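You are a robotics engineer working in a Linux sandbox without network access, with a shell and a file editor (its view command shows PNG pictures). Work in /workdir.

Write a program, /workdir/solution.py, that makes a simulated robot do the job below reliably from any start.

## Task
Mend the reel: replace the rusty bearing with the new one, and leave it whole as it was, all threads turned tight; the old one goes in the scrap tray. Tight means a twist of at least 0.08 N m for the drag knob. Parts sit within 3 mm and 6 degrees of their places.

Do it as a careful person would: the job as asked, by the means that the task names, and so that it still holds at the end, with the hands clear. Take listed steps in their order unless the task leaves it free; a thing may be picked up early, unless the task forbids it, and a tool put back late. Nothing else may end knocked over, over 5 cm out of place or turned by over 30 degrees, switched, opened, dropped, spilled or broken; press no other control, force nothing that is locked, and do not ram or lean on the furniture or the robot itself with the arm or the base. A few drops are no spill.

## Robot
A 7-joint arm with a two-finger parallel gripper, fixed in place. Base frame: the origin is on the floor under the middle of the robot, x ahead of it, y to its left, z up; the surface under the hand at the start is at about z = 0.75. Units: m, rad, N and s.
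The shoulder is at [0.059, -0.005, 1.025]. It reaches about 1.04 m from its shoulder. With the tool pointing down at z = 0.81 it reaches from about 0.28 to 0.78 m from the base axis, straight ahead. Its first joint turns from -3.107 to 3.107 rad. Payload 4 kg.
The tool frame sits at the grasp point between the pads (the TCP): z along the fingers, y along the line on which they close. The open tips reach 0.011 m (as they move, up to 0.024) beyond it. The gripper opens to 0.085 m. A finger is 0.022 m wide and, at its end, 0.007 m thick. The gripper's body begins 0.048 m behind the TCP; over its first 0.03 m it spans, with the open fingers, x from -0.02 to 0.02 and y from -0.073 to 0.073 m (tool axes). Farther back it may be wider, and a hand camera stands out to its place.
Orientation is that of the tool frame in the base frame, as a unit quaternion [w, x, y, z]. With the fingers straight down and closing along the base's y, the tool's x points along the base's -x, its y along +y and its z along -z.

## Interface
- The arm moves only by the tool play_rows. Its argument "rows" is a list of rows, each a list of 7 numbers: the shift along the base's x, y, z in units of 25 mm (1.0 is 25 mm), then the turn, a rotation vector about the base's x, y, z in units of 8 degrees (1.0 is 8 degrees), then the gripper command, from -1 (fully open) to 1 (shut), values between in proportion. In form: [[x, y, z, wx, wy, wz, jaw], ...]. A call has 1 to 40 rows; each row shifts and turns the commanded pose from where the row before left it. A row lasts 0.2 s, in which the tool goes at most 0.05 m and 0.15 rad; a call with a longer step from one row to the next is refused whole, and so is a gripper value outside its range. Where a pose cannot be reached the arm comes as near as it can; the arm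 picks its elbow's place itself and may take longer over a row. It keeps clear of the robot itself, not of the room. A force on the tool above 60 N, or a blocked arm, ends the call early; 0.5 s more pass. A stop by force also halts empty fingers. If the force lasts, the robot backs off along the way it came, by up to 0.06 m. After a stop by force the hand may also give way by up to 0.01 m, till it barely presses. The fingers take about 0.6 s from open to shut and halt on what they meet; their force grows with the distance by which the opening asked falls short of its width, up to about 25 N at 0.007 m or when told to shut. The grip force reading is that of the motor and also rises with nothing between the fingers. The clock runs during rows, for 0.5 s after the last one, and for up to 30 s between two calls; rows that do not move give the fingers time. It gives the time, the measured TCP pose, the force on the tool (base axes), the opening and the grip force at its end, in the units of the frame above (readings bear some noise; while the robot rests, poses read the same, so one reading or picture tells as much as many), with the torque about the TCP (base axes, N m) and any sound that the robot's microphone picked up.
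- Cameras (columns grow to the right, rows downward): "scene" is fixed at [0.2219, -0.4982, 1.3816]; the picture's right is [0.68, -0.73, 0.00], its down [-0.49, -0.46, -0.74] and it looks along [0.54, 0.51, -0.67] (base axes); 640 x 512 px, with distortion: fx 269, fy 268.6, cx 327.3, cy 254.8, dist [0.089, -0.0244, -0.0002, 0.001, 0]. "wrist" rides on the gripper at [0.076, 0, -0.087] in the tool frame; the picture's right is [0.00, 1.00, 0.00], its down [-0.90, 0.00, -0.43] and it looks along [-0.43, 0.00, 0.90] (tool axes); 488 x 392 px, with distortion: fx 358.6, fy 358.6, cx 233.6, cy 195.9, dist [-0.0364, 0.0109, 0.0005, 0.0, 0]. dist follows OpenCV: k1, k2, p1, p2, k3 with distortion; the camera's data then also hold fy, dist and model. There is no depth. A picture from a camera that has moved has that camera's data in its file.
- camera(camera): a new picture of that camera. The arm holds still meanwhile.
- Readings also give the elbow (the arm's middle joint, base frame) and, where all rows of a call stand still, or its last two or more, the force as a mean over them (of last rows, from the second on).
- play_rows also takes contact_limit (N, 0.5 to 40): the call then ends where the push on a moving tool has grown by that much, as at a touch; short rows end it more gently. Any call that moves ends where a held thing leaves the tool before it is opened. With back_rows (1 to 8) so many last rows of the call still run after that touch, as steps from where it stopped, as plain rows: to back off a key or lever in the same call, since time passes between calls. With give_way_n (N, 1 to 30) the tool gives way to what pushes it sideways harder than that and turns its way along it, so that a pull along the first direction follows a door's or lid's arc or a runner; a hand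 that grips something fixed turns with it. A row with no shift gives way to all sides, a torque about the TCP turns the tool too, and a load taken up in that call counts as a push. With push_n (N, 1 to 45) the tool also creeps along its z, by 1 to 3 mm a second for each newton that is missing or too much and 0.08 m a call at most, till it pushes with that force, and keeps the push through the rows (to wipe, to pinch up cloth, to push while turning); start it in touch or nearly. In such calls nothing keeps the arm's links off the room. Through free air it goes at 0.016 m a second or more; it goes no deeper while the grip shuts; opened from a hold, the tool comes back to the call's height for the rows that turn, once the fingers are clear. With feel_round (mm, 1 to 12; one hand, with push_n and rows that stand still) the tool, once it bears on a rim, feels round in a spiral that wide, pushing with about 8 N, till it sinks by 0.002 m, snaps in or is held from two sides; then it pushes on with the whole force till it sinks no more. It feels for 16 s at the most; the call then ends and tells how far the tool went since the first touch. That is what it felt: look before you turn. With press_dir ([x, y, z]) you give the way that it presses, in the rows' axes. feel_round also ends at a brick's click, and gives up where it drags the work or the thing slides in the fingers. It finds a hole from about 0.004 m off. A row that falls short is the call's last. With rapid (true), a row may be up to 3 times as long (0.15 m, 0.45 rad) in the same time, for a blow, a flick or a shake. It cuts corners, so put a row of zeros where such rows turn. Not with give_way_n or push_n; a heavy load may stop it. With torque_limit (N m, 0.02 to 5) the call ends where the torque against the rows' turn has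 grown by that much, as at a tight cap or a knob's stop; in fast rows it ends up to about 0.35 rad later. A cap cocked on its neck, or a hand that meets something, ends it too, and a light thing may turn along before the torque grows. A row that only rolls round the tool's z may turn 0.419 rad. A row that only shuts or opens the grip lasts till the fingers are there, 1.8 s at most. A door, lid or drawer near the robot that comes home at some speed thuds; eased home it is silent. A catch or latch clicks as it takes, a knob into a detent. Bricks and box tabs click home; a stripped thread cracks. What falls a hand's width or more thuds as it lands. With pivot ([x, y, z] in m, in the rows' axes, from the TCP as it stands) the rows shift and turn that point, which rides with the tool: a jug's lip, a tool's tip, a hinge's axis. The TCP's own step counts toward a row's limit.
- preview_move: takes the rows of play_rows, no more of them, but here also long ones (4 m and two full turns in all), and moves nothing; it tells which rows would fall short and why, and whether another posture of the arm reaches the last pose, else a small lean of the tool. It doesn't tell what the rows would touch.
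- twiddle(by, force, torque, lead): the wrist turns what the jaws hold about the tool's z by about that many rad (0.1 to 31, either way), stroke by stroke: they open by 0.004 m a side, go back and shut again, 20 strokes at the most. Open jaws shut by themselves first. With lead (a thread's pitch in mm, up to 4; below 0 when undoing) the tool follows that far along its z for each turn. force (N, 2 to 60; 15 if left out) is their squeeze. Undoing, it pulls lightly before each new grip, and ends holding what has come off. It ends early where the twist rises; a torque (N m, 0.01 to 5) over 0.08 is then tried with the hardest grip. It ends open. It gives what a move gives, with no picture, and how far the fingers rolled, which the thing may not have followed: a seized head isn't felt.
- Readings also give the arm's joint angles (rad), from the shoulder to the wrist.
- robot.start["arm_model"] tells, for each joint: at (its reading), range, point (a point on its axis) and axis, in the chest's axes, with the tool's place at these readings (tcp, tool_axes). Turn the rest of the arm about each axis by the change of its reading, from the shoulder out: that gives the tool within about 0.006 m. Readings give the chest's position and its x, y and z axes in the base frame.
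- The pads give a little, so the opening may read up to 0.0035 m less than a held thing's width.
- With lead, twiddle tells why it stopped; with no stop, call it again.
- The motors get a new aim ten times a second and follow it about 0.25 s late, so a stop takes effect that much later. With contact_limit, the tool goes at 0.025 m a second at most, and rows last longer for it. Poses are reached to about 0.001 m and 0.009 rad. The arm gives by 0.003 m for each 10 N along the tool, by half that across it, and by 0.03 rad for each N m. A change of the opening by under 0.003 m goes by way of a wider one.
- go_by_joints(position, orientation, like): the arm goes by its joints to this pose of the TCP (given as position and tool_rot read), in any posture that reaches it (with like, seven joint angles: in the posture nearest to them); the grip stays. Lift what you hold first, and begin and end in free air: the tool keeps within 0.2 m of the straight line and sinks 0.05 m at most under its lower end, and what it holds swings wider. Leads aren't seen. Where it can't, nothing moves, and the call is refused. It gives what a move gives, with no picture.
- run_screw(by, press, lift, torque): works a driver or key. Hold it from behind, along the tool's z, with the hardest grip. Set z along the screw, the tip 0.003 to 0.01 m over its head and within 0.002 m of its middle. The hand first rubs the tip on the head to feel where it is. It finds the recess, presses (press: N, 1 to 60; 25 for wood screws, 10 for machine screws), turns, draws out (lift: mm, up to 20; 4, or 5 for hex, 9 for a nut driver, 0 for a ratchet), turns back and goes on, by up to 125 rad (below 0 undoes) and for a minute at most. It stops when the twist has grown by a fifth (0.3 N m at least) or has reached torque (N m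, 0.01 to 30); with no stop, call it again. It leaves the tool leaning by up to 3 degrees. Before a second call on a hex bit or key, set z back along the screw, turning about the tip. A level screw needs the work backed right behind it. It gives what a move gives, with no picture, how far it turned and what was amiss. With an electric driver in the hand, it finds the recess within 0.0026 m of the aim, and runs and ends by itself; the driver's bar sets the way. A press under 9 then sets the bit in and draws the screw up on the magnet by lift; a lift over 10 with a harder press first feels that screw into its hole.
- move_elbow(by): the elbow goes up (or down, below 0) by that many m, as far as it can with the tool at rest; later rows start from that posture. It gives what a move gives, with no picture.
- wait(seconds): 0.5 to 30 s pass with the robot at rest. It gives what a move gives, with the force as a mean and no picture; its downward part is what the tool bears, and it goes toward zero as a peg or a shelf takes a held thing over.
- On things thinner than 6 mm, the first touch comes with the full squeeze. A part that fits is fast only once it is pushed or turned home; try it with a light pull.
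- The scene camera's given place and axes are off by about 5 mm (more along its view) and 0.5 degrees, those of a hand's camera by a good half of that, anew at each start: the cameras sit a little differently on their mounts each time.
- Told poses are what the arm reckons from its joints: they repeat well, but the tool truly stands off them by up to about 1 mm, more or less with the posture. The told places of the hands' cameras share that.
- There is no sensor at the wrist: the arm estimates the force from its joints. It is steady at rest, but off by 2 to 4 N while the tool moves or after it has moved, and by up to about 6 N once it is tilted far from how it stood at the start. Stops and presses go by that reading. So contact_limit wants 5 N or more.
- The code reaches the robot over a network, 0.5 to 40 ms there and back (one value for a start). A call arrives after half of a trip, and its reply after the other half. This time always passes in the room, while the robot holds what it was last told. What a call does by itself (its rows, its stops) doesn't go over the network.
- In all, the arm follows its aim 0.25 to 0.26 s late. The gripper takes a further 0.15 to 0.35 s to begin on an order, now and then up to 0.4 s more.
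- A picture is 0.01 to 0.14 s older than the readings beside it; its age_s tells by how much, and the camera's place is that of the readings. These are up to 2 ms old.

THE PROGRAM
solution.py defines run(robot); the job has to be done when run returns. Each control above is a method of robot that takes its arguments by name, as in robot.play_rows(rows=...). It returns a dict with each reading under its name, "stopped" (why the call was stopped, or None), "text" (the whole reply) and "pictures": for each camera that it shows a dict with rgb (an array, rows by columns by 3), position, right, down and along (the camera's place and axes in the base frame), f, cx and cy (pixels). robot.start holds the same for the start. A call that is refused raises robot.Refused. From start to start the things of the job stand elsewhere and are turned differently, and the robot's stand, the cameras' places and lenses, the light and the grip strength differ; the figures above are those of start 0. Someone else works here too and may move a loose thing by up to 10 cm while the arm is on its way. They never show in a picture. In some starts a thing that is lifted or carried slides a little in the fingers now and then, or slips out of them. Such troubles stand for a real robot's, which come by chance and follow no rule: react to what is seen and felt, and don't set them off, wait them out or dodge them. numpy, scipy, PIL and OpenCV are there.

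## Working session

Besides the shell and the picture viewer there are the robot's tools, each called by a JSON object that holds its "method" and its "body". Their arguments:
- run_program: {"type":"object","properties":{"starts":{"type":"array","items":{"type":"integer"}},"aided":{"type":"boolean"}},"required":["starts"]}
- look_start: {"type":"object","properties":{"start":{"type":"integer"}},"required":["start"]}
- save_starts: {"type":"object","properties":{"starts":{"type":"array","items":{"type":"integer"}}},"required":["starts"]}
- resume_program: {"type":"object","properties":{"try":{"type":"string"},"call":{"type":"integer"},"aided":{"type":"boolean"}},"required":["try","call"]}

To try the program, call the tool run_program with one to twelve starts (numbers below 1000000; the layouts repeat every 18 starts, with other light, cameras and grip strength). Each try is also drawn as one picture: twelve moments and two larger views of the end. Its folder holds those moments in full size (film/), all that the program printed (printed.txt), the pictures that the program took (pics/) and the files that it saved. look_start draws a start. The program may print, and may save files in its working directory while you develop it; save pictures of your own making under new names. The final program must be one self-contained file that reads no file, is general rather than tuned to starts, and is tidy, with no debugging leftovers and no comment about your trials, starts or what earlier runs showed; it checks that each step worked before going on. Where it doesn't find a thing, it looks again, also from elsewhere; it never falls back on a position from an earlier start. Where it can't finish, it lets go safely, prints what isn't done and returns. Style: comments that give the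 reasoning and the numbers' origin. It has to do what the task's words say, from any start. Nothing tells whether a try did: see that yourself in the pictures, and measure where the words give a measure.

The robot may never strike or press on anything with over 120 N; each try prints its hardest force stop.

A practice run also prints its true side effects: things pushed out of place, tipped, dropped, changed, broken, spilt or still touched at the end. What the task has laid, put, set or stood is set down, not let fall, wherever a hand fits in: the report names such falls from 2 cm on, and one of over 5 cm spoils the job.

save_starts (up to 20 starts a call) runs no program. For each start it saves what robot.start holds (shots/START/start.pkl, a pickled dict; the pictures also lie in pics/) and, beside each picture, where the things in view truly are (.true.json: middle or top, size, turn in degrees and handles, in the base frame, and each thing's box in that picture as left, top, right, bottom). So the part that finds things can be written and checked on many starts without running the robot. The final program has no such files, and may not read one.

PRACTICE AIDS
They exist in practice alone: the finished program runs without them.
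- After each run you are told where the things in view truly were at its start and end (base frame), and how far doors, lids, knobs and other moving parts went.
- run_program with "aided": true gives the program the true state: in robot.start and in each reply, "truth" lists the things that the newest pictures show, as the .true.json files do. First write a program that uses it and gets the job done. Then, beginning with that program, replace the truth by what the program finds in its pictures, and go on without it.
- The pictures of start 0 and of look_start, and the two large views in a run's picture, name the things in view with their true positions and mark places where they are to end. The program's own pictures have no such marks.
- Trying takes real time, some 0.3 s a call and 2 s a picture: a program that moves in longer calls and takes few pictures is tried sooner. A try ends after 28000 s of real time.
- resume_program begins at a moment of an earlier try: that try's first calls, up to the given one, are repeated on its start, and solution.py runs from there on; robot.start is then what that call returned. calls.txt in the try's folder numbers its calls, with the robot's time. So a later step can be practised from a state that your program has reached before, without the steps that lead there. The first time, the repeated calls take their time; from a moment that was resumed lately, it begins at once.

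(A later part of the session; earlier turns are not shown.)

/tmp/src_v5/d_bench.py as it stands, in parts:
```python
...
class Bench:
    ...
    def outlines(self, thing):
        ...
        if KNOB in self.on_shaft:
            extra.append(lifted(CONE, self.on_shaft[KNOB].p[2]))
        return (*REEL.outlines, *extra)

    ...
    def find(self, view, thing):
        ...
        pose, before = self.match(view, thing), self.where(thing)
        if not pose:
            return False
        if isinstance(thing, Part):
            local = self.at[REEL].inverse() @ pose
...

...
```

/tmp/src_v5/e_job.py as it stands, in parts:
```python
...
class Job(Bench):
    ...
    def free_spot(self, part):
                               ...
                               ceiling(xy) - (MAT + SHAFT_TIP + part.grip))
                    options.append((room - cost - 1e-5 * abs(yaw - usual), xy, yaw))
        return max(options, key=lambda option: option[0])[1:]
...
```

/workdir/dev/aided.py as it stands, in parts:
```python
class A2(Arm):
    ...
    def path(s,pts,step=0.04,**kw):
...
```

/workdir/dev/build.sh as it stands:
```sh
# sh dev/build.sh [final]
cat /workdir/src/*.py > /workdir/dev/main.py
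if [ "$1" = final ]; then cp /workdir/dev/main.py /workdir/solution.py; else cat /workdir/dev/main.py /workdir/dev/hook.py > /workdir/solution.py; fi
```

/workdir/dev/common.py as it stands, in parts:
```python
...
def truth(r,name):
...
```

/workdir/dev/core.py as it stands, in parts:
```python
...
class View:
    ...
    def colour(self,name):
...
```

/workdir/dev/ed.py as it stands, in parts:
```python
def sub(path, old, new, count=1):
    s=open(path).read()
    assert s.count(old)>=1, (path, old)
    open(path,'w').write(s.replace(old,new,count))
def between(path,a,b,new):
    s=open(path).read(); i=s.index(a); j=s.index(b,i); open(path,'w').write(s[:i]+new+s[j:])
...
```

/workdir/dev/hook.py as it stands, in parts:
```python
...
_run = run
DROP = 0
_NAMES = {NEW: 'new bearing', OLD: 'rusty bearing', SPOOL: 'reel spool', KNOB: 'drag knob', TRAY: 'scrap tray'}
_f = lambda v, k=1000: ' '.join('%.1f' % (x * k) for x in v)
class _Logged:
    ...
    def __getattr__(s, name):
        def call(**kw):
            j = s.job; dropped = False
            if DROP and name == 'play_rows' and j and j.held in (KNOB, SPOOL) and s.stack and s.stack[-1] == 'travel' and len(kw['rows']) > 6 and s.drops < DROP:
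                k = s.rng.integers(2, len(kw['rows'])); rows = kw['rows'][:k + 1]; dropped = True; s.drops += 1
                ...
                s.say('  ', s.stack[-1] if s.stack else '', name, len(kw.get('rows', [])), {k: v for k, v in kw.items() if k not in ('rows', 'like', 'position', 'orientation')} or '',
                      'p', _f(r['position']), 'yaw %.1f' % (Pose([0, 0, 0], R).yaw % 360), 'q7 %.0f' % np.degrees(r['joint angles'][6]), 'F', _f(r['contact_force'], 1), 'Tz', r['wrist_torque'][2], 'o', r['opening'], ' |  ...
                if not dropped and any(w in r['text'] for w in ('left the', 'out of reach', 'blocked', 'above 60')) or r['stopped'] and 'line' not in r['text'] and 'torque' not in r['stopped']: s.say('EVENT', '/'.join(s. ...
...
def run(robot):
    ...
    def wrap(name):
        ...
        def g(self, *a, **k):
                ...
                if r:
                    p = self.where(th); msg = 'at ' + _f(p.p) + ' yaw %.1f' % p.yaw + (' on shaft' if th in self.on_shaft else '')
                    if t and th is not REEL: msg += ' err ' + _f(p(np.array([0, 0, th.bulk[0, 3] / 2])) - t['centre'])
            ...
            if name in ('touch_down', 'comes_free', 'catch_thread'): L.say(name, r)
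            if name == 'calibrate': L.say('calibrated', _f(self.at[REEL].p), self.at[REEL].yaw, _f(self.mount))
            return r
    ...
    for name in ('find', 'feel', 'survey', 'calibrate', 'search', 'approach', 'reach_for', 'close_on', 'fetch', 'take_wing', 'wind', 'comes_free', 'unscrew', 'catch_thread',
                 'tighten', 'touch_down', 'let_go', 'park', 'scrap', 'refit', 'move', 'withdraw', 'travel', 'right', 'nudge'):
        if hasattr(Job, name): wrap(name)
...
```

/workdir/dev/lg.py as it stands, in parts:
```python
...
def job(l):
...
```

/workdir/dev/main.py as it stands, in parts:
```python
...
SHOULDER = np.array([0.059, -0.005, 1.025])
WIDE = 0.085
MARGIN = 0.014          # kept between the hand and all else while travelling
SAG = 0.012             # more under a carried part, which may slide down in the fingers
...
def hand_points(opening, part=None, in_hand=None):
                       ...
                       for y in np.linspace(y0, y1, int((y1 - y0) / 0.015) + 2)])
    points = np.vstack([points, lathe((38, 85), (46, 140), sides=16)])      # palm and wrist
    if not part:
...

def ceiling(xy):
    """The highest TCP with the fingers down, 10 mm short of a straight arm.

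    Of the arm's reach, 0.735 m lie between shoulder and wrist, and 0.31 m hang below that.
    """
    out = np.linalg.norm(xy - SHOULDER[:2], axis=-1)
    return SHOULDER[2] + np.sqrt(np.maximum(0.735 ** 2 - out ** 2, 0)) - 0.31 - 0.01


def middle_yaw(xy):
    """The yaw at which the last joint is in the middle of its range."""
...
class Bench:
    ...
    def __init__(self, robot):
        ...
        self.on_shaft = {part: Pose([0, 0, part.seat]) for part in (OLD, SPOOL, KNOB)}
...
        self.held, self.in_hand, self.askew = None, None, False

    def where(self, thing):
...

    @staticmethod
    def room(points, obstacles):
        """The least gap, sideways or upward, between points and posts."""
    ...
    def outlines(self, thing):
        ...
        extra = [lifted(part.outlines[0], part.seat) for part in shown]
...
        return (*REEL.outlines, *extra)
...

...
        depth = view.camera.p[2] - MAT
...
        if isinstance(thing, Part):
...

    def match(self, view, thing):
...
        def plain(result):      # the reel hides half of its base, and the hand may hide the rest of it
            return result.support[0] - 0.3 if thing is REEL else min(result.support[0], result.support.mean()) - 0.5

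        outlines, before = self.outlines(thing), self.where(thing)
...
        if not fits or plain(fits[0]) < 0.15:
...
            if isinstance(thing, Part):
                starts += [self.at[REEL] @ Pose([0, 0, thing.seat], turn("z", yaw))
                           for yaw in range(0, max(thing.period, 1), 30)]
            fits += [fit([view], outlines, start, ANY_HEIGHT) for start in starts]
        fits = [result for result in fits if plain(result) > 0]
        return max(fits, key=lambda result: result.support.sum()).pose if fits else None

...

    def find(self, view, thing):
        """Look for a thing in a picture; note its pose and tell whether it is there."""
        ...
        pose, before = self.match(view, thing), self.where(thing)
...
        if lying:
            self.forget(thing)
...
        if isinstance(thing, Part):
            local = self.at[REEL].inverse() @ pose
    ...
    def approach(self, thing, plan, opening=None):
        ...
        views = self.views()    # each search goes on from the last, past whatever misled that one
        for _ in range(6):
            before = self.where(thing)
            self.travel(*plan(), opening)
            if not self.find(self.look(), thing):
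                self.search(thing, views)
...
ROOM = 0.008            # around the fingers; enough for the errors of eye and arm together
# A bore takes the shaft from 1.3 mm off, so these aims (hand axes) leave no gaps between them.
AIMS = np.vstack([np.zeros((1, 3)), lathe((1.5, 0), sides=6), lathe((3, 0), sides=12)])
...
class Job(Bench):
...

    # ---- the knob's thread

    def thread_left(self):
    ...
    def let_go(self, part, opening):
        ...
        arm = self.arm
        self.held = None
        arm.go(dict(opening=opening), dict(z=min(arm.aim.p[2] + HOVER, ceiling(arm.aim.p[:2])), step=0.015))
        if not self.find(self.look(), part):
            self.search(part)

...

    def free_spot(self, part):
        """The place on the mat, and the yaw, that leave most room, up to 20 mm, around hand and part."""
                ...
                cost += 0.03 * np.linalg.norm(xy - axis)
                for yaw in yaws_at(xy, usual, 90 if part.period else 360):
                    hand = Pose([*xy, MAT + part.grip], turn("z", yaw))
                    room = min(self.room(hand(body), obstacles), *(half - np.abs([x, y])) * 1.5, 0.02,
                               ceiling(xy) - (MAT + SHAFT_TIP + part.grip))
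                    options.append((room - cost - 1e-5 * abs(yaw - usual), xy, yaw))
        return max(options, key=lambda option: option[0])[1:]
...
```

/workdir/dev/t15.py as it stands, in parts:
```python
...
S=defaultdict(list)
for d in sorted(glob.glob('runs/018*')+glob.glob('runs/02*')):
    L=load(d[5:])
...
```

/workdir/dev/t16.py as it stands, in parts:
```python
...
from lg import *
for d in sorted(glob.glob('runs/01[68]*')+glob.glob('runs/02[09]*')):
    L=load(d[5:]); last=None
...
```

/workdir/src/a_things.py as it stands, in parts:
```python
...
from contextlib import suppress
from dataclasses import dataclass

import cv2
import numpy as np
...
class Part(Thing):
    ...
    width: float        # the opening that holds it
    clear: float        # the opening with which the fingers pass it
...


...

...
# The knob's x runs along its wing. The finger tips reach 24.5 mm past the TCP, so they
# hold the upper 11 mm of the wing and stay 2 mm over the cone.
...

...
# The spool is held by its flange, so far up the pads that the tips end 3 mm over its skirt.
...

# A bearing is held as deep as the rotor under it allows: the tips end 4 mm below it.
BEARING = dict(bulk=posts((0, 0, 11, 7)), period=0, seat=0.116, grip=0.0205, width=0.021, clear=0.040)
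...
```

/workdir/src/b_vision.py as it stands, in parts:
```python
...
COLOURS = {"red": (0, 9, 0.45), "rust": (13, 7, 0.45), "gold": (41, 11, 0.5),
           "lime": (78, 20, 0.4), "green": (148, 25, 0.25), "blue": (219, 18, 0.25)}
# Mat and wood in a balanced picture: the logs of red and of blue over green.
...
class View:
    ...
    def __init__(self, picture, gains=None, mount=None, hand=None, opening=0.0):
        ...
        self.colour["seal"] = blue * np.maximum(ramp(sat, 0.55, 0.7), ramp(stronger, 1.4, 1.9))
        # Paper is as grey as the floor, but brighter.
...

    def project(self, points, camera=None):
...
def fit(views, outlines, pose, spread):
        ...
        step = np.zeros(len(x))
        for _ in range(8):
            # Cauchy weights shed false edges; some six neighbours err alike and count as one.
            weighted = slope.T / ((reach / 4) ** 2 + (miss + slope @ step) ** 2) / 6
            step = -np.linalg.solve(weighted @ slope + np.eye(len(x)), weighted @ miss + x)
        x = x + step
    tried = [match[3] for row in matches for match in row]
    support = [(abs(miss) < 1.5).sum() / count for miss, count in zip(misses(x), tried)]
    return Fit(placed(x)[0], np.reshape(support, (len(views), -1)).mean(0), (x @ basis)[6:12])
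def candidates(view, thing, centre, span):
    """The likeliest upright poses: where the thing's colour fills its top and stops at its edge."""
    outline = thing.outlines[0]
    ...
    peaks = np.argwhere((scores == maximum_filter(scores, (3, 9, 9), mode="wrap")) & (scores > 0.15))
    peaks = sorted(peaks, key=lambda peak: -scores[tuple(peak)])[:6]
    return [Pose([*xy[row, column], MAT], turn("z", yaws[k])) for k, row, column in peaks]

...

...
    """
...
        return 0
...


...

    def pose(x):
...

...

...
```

```bash
cd /workdir && cat > /tmp/e5.py <<'EOF'
import sys; sys.path.insert(0,'/workdir/dev')
from ed import *
sub(A,'''    clear: float        # the opening with which the fingers pass it
''','''    clear: float        # the opening with which the fingers pass it
    pieces: tuple = ()  # if it can topple: its solid pieces, from the underside up
    rests: tuple = ()   # and the tilts, about its x, at which it then comes to rest
''')
between(A,'''# The knob's x runs along its wing.''','''# A bearing is held as deep''','''CONE = Outline(lathe((18, 0), (15, 11)), "grey", True)
WING = Outline(block((-14.2, 14.2), (-2.3, 2.3), (2.8, 13), (2.8, 23.2), (2, 25.2), (0, 26)), "red", True)
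# The knob's x runs along its wing. The finger tips reach 24.5 mm past the TCP, so they
# hold the upper 11 mm of the wing and stay 2 mm over the cone.
KNOB = Part("drag knob", (WING,), posts((0, 0, 18, 26)), 180,
            seat=0.154, grip=0.0395, width=0.010, clear=0.048, pieces=(CONE, WING), rests=(122, 180))

SKIRT = Outline(lathe((29, 0), (29, 19)), "gold", True)
LINE = Outline(lathe((24.5, 19), (24.5, 43.8)), "lime", True)
FLANGE = Outline(lathe((28, 43.8), (28, 47.5)), "gold", True)
# The spool is held by its flange, so far up the pads that the tips end 3 mm over its skirt.
SPOOL = Part("spool", (FLANGE, Outline(lathe((4.15, 48)), "gold", False)), posts((0, 0, 29, 48)), 0,
             seat=0.106, grip=0.041, width=0.053, clear=0.075, pieces=(SKIRT, LINE, FLANGE), rests=(90, 180))

''')
sub(B,'''           "green": (148, 25, 0.25),''','''           "lime": (78, 20, 0.4), "green": (148, 25, 0.25),''')
sub(B,'''        # Paper is as grey as the floor, but brighter.
        self.colour["pale"] = ramp(sat, 0.35, 0.25) * ramp(brighter, 1.1, 1.4)
''','''        # Paper is as grey as the floor, but brighter.
        self.colour["grey"] = ramp(sat, 0.35, 0.25)
        self.colour["pale"] = self.colour["grey"] * ramp(brighter, 1.1, 1.4)
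''')
s=open(B).read().rstrip('\n')+'''


def likeness(view, part, pose):
    """How well a part's pieces, painted from back to front, cover their colours in the picture.

    For each colour: what is both painted and seen, as a share of what is either, close by.
    """
    from_above = pose.inverse()(view.camera.p)[2] > part.bulk[0, 3] / 2
    pieces = part.pieces if from_above else part.pieces[::-1]
    shapes = [view.project(pose(piece.points)) for piece in pieces]
    uv = np.vstack(shapes)
    border = int(np.ptp(uv, axis=0).max() / 8) + 1
    (x0, y0), (x1, y1) = np.clip([uv.min(0) - border, uv.max(0) + border], 0, view.size).astype(int)
    if min(x1 - x0, y1 - y0) < 4 * border:      # it is all but out of the picture
        return 0
    colours = sorted({piece.colour for piece in pieces})
    paint = np.zeros((y1 - y0, x1 - x0), np.uint8)
    for piece, shape in zip(pieces, shapes):
        hull = cv2.convexHull(np.int32((shape - [x0, y0]) * 16))
        cv2.fillConvexPoly(paint, hull, 1 + colours.index(piece.colour), shift=4)
    near = cv2.dilate(paint, np.ones((2 * border + 1, 2 * border + 1))) > 0
    painted = np.array([paint[near] == 1 + k for k in range(len(colours))])
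    seen = np.array([view.colour[colour][y0:y1, x0:x1][near] for colour in colours])
    return np.mean((painted * seen).sum(1) / (np.maximum(painted, seen) + 0.01).sum(1).clip(min=1))


def settle(view, part, tilt, around):
    """The likeliest pose, after its likeness, of a part that rests at this tilt around a point."""
    points = np.vstack([piece.points for piece in part.pieces])

    def pose(x):
        R = turn("ZX", [x[2], tilt])
        return Pose(around + [*(x[:2] - R[:2] @ points.mean(0)), -(points @ R[2]).min()], R)

    def score(x):
        return likeness(view, part, pose(x))

    steps = np.diag([0.001, 0.001, 3])
    x = np.zeros(3)
    for size in (8, 8, 8, 4, 4, 4, 2, 2, 2, 1, 1, 1):
        if size == 8:
            x = max((np.r_[x[:2], yaw] for yaw in range(0, 360, 30)), key=score)
        x = max([x, *(x + size * steps), *(x - size * steps)], key=score)
    return score(x), pose(x)
'''
open(B,'w').write(s)
sub(D,'''extra.append(lifted(CONE, self.on_shaft[KNOB].p[2]))''','''extra.append(lifted(CONE._replace(colour="gold", inside=False), self.on_shaft[KNOB].p[2]))''')
sub(D,'''        if KNOB in self.on_shaft:
            extra''','''        if KNOB in self.on_shaft:       # its cone shows against the spool
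            extra''')
between(D,'''    def match(self, view, thing):''','''    def find(self, view, thing):''','''    def suspects(self, view, thing):
        """Upright poses on the mat's level at which the picture may show a thing."""
        depth = view.camera.p[2] - MAT
        poses = candidates(view, thing, view.camera(np.array([0, 0, -depth / view.camera.R[2, 2]])), depth)
        if isinstance(thing, Part):
            return [pose for pose in poses
                    if within(self.at[REEL], pose.p, 0.33) and not self.screened(view, pose.p)]
        if thing is REEL and self.mount is not None:    # its bare base has no front or back
            return [pose for pose in poses if pose.R[:, 0] @ self.at[REEL].R[:, 0] > 0]
        return poses

    def match(self, view, thing):
        """The upright pose that fits the picture best, if any fits; first tried is where the thing was."""
        def plain(result):      # the reel hides half of its base, and the hand may hide the rest of it
            return result.support[0] - 0.3 if thing is REEL else min(result.support[0], result.support.mean()) - 0.5

        outlines, before = self.outlines(thing), self.where(thing)
        fits = [fit([view], outlines, before, ANY_HEIGHT)] if before and before.tilt < 4 else []
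        if not fits or plain(fits[0]) < 0.15:
            starts = self.suspects(view, thing)
            if isinstance(thing, Part):
                starts += [self.at[REEL] @ Pose([0, 0, thing.seat], turn("z", yaw))
                           for yaw in range(0, max(thing.period, 1), 30)]
            fits += [fit([view], outlines, start, ANY_HEIGHT) for start in starts]
        fits = [result for result in fits if plain(result) > 0]
        return max(fits, key=lambda result: result.support.sum()).pose if fits else None

    def toppled(self, view, part, upright):
        """The pose of a part that lies on its side or head, if that is clearly likelier than upright."""
        spots = [np.r_[pose.p[:2], self.ground(part, pose.p)] for pose in self.suspects(view, part)]
        score, pose = max((settle(view, part, tilt, spot) for spot in spots for tilt in part.rests),
                          key=lambda result: result[0], default=(0, None))
        return pose if score > max(0.55, likeness(view, part, upright) + 0.1 if upright else 0) else None

''')
sub(D,'''        if not pose:
            return False
        if isinstance(thing, Part):''','''        lying = thing in self.fallen and self.toppled(view, thing, pose)
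        if lying:
            self.forget(thing)
            self.at[thing] = lying
        if lying or not pose:
            return bool(lying)
        if isinstance(thing, Part):''')
sub(D,'''        self.held, self.in_hand, self.askew = None, None, False
''','''        self.fallen = set()             # parts that have slipped, and so may have toppled
        self.held, self.in_hand, self.askew = None, None, False
''')
EOF
python3 /tmp/e5.py && sh dev/build.sh && cat > dev/t18.py <<'EOF'
import sys,glob; sys.path.insert(0,'dev')
from lg import *
from collections import Counter
# find() with the toppled check on: verdict against the truth. args: glob, 1 = toppled pictures / 0 = upright ones, max per run
cnt=Counter()
for d in sorted(glob.glob(sys.argv[1])):
    L=load(d[5:]); n=0; out=[]
    for i,l in enumerate(L):
        if i<6: continue
        for th in (KNOB,SPOOL):
            t=T(l,NAMES[th])
            if t and (t['tilt']>40)==(sys.argv[2]=='1') and .7<t['centre'][2]<.95 and l['state']['held']!=th.name:
                b,v=job(l); c=np.array([t['centre']])
                if not v.shows(c)[0] or (sys.argv[2]=='0' and not l['tag'].split('/')[-1].endswith(th.name.split()[0])): continue
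                n+=1
                if n>int(sys.argv[3]): continue
                b.fallen={th}
                if sys.argv[2]=='1': b.forget(th)
                t0=time.process_time(); ok=b.find(v,th); p=b.where(th)
                e=ok and np.linalg.norm(p(np.array([0,0,th.bulk[0,3]/2]))-c[0])*1000
                k='none' if not ok else 'right' if abs(p.tilt-t['tilt'])<30 and e<6 else 'wrong'; cnt[th.name,k]+=1
                if k!='right' or sys.argv[2]=='1': out.append('%d:'%i+('-' if not ok else 't%.0f/%d e%.0f'%(p.tilt,t['tilt'],e)))
    if out: print(d[5:],'  '.join(out),'%.1fs'%(time.process_time()-t0))
print(cnt)
EOF
python3 dev/t18.py 'runs/021*' 1 16; python3 dev/t18.py 'runs/030*' 0 20
```

```text
021_start131 14:t122/122 e1  15:t122/122 e1  16:-  17:-  18:t122/122 e1  19:t122/122 e1  20:-  21:t122/122 e1  22:-  23:t122/122 e1  24:-  26:t122/122 e2  27:-  28:t122/122 e1  29:t122/122 e1  30:t122/122 e4 1.3s
021_start132 7:t122/122 e1  8:t122/122 e2  9:t122/122 e1  10:t122/122 e1  11:t122/121 e2  12:t122/122 e1  13:t122/122 e1  14:t122/122 e1 1.6s
021_start133 14:t180/180 e3  15:t0/180 e5  16:-  17:-  18:t0/180 e5  19:-  20:t180/180 e3  21:t180/180 e3  22:t180/180 e2  23:-  24:t0/180 e2  25:t180/180 e2  26:-  27:t180/180 e3  28:t180/180 e3 0.4s
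021_start134 7:t122/122 e2  8:t122/122 e1  9:t122/122 e1  10:t122/122 e3  11:t122/122 e2  12:t122/122 e2  13:t122/122 e1  14:t122/122 e2  15:t122/122 e1 1.4s
021_start137 7:-  8:t0/180 e152  10:-  11:t0/180 e152  13:-  14:-  16:-  17:- 2.4s
021_start138 19:- 2.4s
Counter({('drag knob', 'right'): 27, ('drag knob', 'none'): 13, ('spool', 'right'): 7, ('spool', 'none'): 5, ('spool', 'wrong'): 3, ('drag knob', 'wrong'): 2})
Counter({('drag knob', 'right'): 60, ('spool', 'right'): 60})
```

```bash
cd /workdir && python3 - <<'EOF'
import sys; sys.path.insert(0,'/workdir/dev')
from lg import *
L=load('021_start137'); ims=[]
for i in (7,8,10,17):
    l=L[i]; b,v=job(l); b.forget(KNOB); t=np.array(T(l,'drag knob')['centre']); print(i,[f((p.p-t)[:2]*1000) for p in b.suspects(v,KNOB)], '%.2f'%settle(v,KNOB,180,np.r_[t[:2],MAT])[0])
    im=big(l); p=b.match(v,KNOB)
    if p: draw(v,p(WING.points),im); print('upright',f((p.p-b.at[REEL].p)*1000),likeness(v,KNOB,p),fit([v],KNOB.outlines,p,ANY_HEIGHT).support)
    ims.append(im)
mont(ims,'dev/m1.png',4,.9)
EOF
```

```text
7 [' 32.3 149.7', ' -9.4 138.9', ' -0.1 152.8', ' 18.4 157.5', ' 46.2 123.5', ' -3.2 112.6'] 0.68
8 [' 52.9 129.9', ' 32.8 160.9', '-12.0 109.9', ' 46.7 153.1', ' -8.9 150.0', '-18.2 136.1'] 0.51
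upright -69.2 186.7   1.2 0.18783142 [0.48]
10 ['-10.0 142.7', ' 59.6 131.9', ' 53.4 156.6', ' -2.3 156.6', ' 39.5 165.9', ' -3.8 116.4'] 0.71
17 ['-10.0 147.0', ' 51.8 133.1', '-19.3 134.6', ' 37.9 147.0', '-14.7 116.1', '  2.3 147.0'] 0.69
```

View /workdir/dev/m1.png

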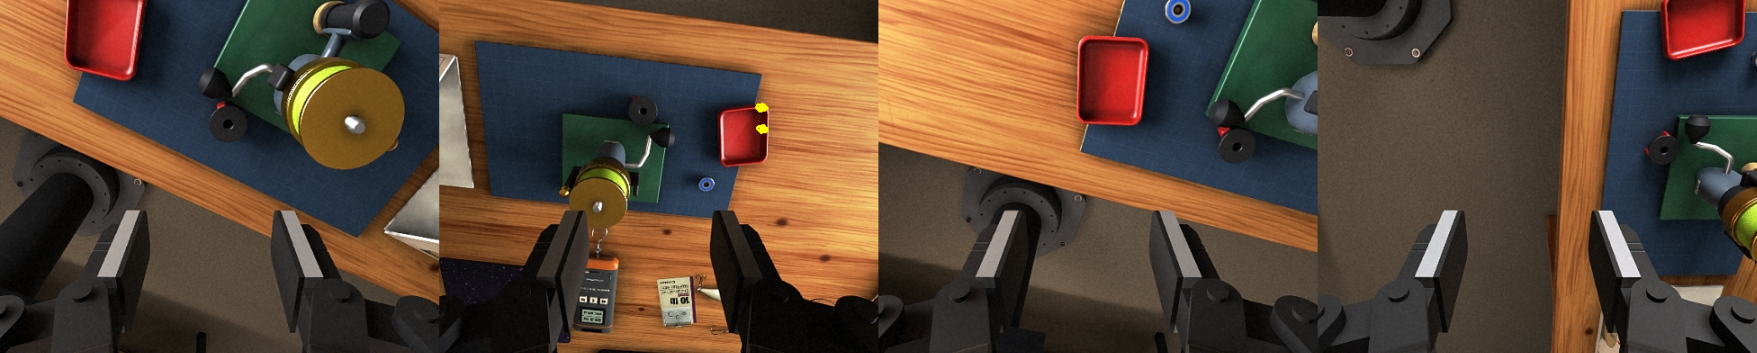

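```bash
cd /workdir && cat > /tmp/e6.py <<'EOF'
import sys; sys.path.insert(0,'/workdir/dev')
from ed import *
sub(B,'''key=lambda peak: -scores[tuple(peak)])[:6]''','''key=lambda peak: -scores[tuple(peak)])''')
sub(B,'''"""The likeliest upright poses: where''','''"""Upright poses, the likeliest first: where''')
between(D,'''        if isinstance(thing, Part):
            return [pose for pose in poses''','''    def match(self''','''        if isinstance(thing, Part):
            poses = [pose for pose in poses if within(self.at[REEL], pose.p, 0.33) and not self.screened(view, pose.p)]
            if TRAY in self.at:     # its rim passes for many a wing
                poses.sort(key=lambda pose: within(self.at[TRAY], pose.p, TRAY_INSIDE + 0.015))
        elif thing is REEL and self.mount is not None:  # its bare base has no front or back
            poses = [pose for pose in poses if pose.R[:, 0] @ self.at[REEL].R[:, 0] > 0]
        return poses[:8]

''')
EOF
python3 /tmp/e6.py && sh dev/build.sh && python3 dev/t18.py 'runs/021_start13[37]' 1 16; cat > dev/t19.py <<'EOF'
import sys,glob; sys.path.insert(0,'dev')
from lg import *
from collections import defaultdict
S=defaultdict(list)
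for d in sorted(glob.glob('runs/018*')+glob.glob('runs/02[09]*')+glob.glob('runs/030*')):
    L=load(d[5:])
    for i,l in enumerate(L):
        if i<6: continue
        for th in (KNOB,SPOOL):
            t=T(l,NAMES[th])
            if t and t['tilt']<3 and l['state']['held']!=th.name and l['tag'].split('/')[-1].endswith(th.name.split()[0]):
                b,v=job(l); p=Pose(np.array(t['centre'])-[0,0,th.bulk[0,3]/2],turn('z',t['yaw']))
                if v.shows(p.p[None])[0]: S[th.name].append((round(float(likeness(v,th,fit([v],th.outlines,p,ANY_HEIGHT).pose)),2),d[5:].replace('start',''),i))
for k,v in S.items(): v.sort(); print(k,len(v),np.percentile([x[0] for x in v],[5,25,50]),v[:8])
EOF
python3 dev/t19.py
```

```text
021_start133 14:t180/180 e3  15:t0/180 e5  16:-  17:-  18:t0/180 e5  19:-  20:t180/180 e3  21:t180/180 e3  22:t180/180 e2  23:-  24:t0/180 e2  25:t180/180 e2  26:-  27:t180/180 e3  28:t180/180 e3 0.4s
021_start137 7:-  8:t0/180 e152  10:t180/180 e1  11:t0/180 e152  13:t180/180 e1  14:-  16:-  17:t180/180 e1 3.0s
Counter({('spool', 'right'): 7, ('spool', 'none'): 5, ('spool', 'wrong'): 3, ('drag knob', 'none'): 3, ('drag knob', 'right'): 3, ('drag knob', 'wrong'): 2})
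drag knob 266 [0.73 0.77 0.78] [(0.51, '018_102', 30), (0.62, '029_135', 29), (0.69, '029_135', 28), (0.69, '029_145', 32), (0.7, '029_147', 34), (0.71, '020_116', 35), (0.71, '029_135', 46), (0.71, '029_135', 48)]
spool 244 [0.533 0.63  0.64 ] [(0.43, '030_153', 10), (0.43, '030_153', 13), (0.44, '030_153', 27), (0.45, '029_135', 10), (0.45, '030_153', 24), (0.46, '030_153', 23), (0.47, '029_135', 27), (0.48, '020_100', 39)]
```

```bash
cd /workdir && cat > /tmp/e7.py <<'EOF'
import sys; sys.path.insert(0,'/workdir/dev')
from ed import *
sub(D,'''        fits = [result for result in fits if plain(result) > 0]
''','''        fits = [result for result in fits if plain(result) > 0
                and (thing is not KNOB or likeness(view, thing, result.pose) > 0.3)]    # a wing has a cone under it
''')
sub(C,'''WIDE = 0.085
''','''ARM, WRIST = 0.735, 0.31    # of the reach: from shoulder to wrist, and from there to the TCP
WIDE = 0.085
''')
between(C,'''def ceiling(xy):''','''def middle_yaw''','''def ceiling(xy):
    """The highest TCP with the fingers down, 10 mm short of a straight arm."""
    out = np.linalg.norm(xy - SHOULDER[:2], axis=-1)
    return SHOULDER[2] + np.sqrt(np.maximum(ARM ** 2 - out ** 2, 0)) - WRIST - 0.01


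''')
sub(C,'''lathe((38, 85), (46, 140), sides=16)])      # palm and wrist''','''lathe((38, 85), (46, 140), (46, 220), sides=16)])   # palm and wrist''')
sub(D,'''    @staticmethod
    def floor(''','''    def leeway(self, hand, body, obstacles):
        """The room around a hand that may lean, or what is left before the arm is straight or folded."""
        stretch = np.linalg.norm(hand(np.array([0, 0, WRIST])) - SHOULDER)
        return min(self.room(hand(body), obstacles), ARM - 0.01 - stretch, stretch - 0.3)

    @staticmethod
    def floor(''')
sub(E,'''# A bore takes the shaft from''','''LEAN = 35               # the most that the hand leans; its camera then still clears the mat
# A bore takes the shaft from''')
sub(E,'''        for _ in range(6):
            self.approach(part, plan, part.clear)
            pose, above = self.where(part), arm.aim.p[2]
''','''        for _ in range(8):
            self.approach(part, plan, part.clear)
            pose, above = self.where(part), arm.aim.p[2]
            if pose.tilt > 45:
                self.stand_up(part)
                continue
''')
sub(E,'''    # ---- the knob's thread
''','''    def stand_up(self, part):
        """Grip a toppled part with the hand leaning toward its top, and set it down leaning the other way.

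        From 55 degrees it rocks upright by itself. One that stood on its head, or lay
        where the hand had no room to lean, is left ready for a second go.
        """
        arm, pose, width = self.arm, self.where(part), 2 * part.bulk[0, 2]
        top, opening = pose.yaw - 90, width + 0.02
        fingers, obstacles = hand_points(opening), self.obstacles(without=part)

        def hand(yaw, pitch):       # the pads take the rim of its underside, 7 mm from their ends
            R = turn("ZY", [yaw, pitch])
            return Pose(pose(np.array([0, 0, 0.002])) + R[:, 2] * (finger_reach(width) - 0.007), R)

        def merit(yaw, pitch):
            along = np.cos(np.radians(yaw - top))
            return (min(self.leeway(hand(yaw, pitch), fingers, obstacles), ROOM)
                    + (abs(along) > 0.99) * (0.002 + 1e-4 * pitch * along) - 1e-5 * abs(pitch))

        yaw, pitch = max(product(yaws_at(pose.p, top, 30), np.linspace(-LEAN, LEAN, 5)), key=lambda way: merit(*way))
        tcp = hand(yaw, pitch).p
        self.travel(tcp[:2], yaw, tcp[2] + HOVER, opening)
        arm.go(dict(pitch=pitch))
        arm.lower(tcp[2])
        arm.go(dict(opening=0))
        self.forget(part)
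        self.held, self.in_hand = part, arm.hand.inverse() @ pose
        arm.go(dict(z=tcp[2] + HOVER, step=0.01), dict(pitch=0))
        self.check_held()
        self.travel(*self.free_spot(part, (-LEAN, LEAN)), MAT + 0.03 + HOVER)
        arm.go(dict(pitch=-LEAN * np.sign(np.cos(np.radians(yaw - top)))))
        arm.lower(MAT + 0.015)
        self.leave(opening)

    # ---- the knob's thread
''')
sub(E,'''ceiling(arm.aim.p[:2])), step=0.015))''','''ceiling(arm.aim.p[:2])), pitch=0, step=0.015))''')
sub(E,'''    def free_spot(self, part):''','''    def free_spot(self, part, leans=(0,)):''')
sub(E,'''                for yaw in yaws_at(xy, usual, 90 if part.period else 360):
                    hand = Pose([*xy, MAT + part.grip], turn("z", yaw))
                    room = min(self.room(hand(body), obstacles), *(half - np.abs([x, y])) * 1.5, 0.02,
                               ceiling(xy) - (MAT + SHAFT_TIP + part.grip))
''','''                for yaw in yaws_at(xy, usual, 90 if part.period or any(leans) else 360):
                    hands = [Pose([*xy, MAT + part.grip], turn("ZY", [yaw, lean])) for lean in leans]
                    room = min(*(self.leeway(hand, body, obstacles) for hand in hands), 0.02,
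                               *(half - np.abs([x, y])) * 1.5, ceiling(xy) - (MAT + SHAFT_TIP + part.grip))
''')
sub(E,'''                self.held = None
                self.arm.rest(1.5)''','''                self.held = None
                if part.rests:
                    self.fallen.add(part)
                self.arm.rest(1.5)''')
sub(A,'''from dataclasses import dataclass
''','''from dataclasses import dataclass
from itertools import product
''')
sub('/workdir/dev/hook.py',"'travel', 'right', 'nudge')","'travel', 'stand_up')")
sub('/workdir/dev/hook.py',"len(kw['rows']) > 6 and s.drops < DROP:","len(kw['rows']) > 6 and s.drops < DROP and not any('stand_up' in x for x in s.stack):")
sub('/workdir/dev/hook.py',"""' yaw %.1f' % p.yaw +""","""' yaw %.1f tilt %.0f' % (p.yaw, p.tilt) +""")
sub('/workdir/dev/hook.py',"""'yaw %.1f' % (Pose([0, 0, 0], R).yaw % 360),""","""'yaw %.1f' % (Pose([0, 0, 0], R).yaw % 360) + (' lean %.0f q %s' % (Pose([0, 0, 0], R).tilt, _f(r['joint angles'], 1)) if any('stand_up' in x for x in s.stack) else ''),""")
sub('/workdir/dev/hook.py',"""            if name == 'calibrate':""","""            if name == 'stand_up': t = L.T(_NAMES[a[0]]); L.say('STOOD', a[0].name, 'seen tilt %.0f' % self.where(a[0]).tilt, 'true', t and t['tilt'], loud=True)
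            if name == 'calibrate':""")
EOF
python3 /tmp/e7.py && sed -i 's/^DROP = 0/DROP = 5/' dev/hook.py && sh dev/build.sh && python3 dev/t5.py | cut -c1-110 | head -6; grep -h -E "DROP|LANDED" runs/021_start13[1234]/trace.txt runs/021_start13[78]/trace.txt | cut -c1-120
```

```text
012_start1 | -91.8 -40.5 yaw 0 room 10 3.0s | -73.0 113.3 yaw 270 room 18 0.7s grip yaws [270, 270, 0] tray -0
012_start2 | -91.8 -42.5 yaw 0 room 11 2.6s | -73.0 130.1 yaw 270 room 32 0.5s grip yaws [270, 270, 0] tray -0
012_start5 | -91.8 -40.5 yaw -0 room 10 2.8s | -73.0 113.3 yaw 270 room 18 0.6s grip yaws [270, 270, 0] tray -
013_start0 | -91.8 -42.5 yaw 0 room 11 2.4s | -73.0 111.2 yaw 270 room 17 0.5s grip yaws [270, 270, 0] tray -0
013_start11 | -91.8  81.0 yaw 180 room 17 2.5s | -73.0 -113.3 yaw 270 room 26 0.6s grip yaws [300, 270, 180] t
013_start12 | -91.8 -60.7 yaw 271 room 9 2.6s | -73.0 113.3 yaw 271 room 18 0.6s grip yaws [271, 271, 271] tra
 66 162.7 DROP drag knob move:drag/park row 2 of 17
 71 171.2 LANDED drag knob -2.9 8.0 173.0 tilt 27
 90 197.8 DROP drag knob move:drag/park row 11 of 17
 95 207.7 LANDED drag knob -85.9 111.0 11.0 tilt 122
 66 147.0 DROP drag knob move:drag/park row 18 of 40
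 71 158.8 LANDED drag knob -162.6 -132.5 1.0 tilt 122
 66 147.5 DROP drag knob move:drag/park row 6 of 8
 71 156.7 LANDED drag knob -101.2 -64.3 13.0 tilt 0
 90 195.1 DROP spool move:spool/park row 7 of 10
 95 204.1 LANDED reel spool -102.2 -12.3 24.0 tilt 180
 66 141.1 DROP drag knob move:drag/park row 17 of 40
 71 152.8 LANDED drag knob -106.7 -14.5 11.0 tilt 122
100 210.3 DROP drag knob move:drag/park row 7 of 24
105 219.3 LANDED drag knob -233.7 223.5 -739.0 tilt 14
 66 148.6 DROP drag knob move:drag/park row 9 of 18
 71 158.4 LANDED drag knob -62.0 34.4 13.0 tilt 180
 66 149.1 DROP drag knob move:drag/park row 6 of 17
 71 158.0 LANDED drag knob 169.2 260.9 1.0 tilt 122
```

```bash
cd /workdir && sed -i 's/room - cost - 1e-5 \* abs/room - cost - 3e-5 * abs/' src/e_job.py && sed -i 's/^DROP = 5/DROP = 3/' dev/hook.py && sh dev/build.sh
```

```text
(no output)
```

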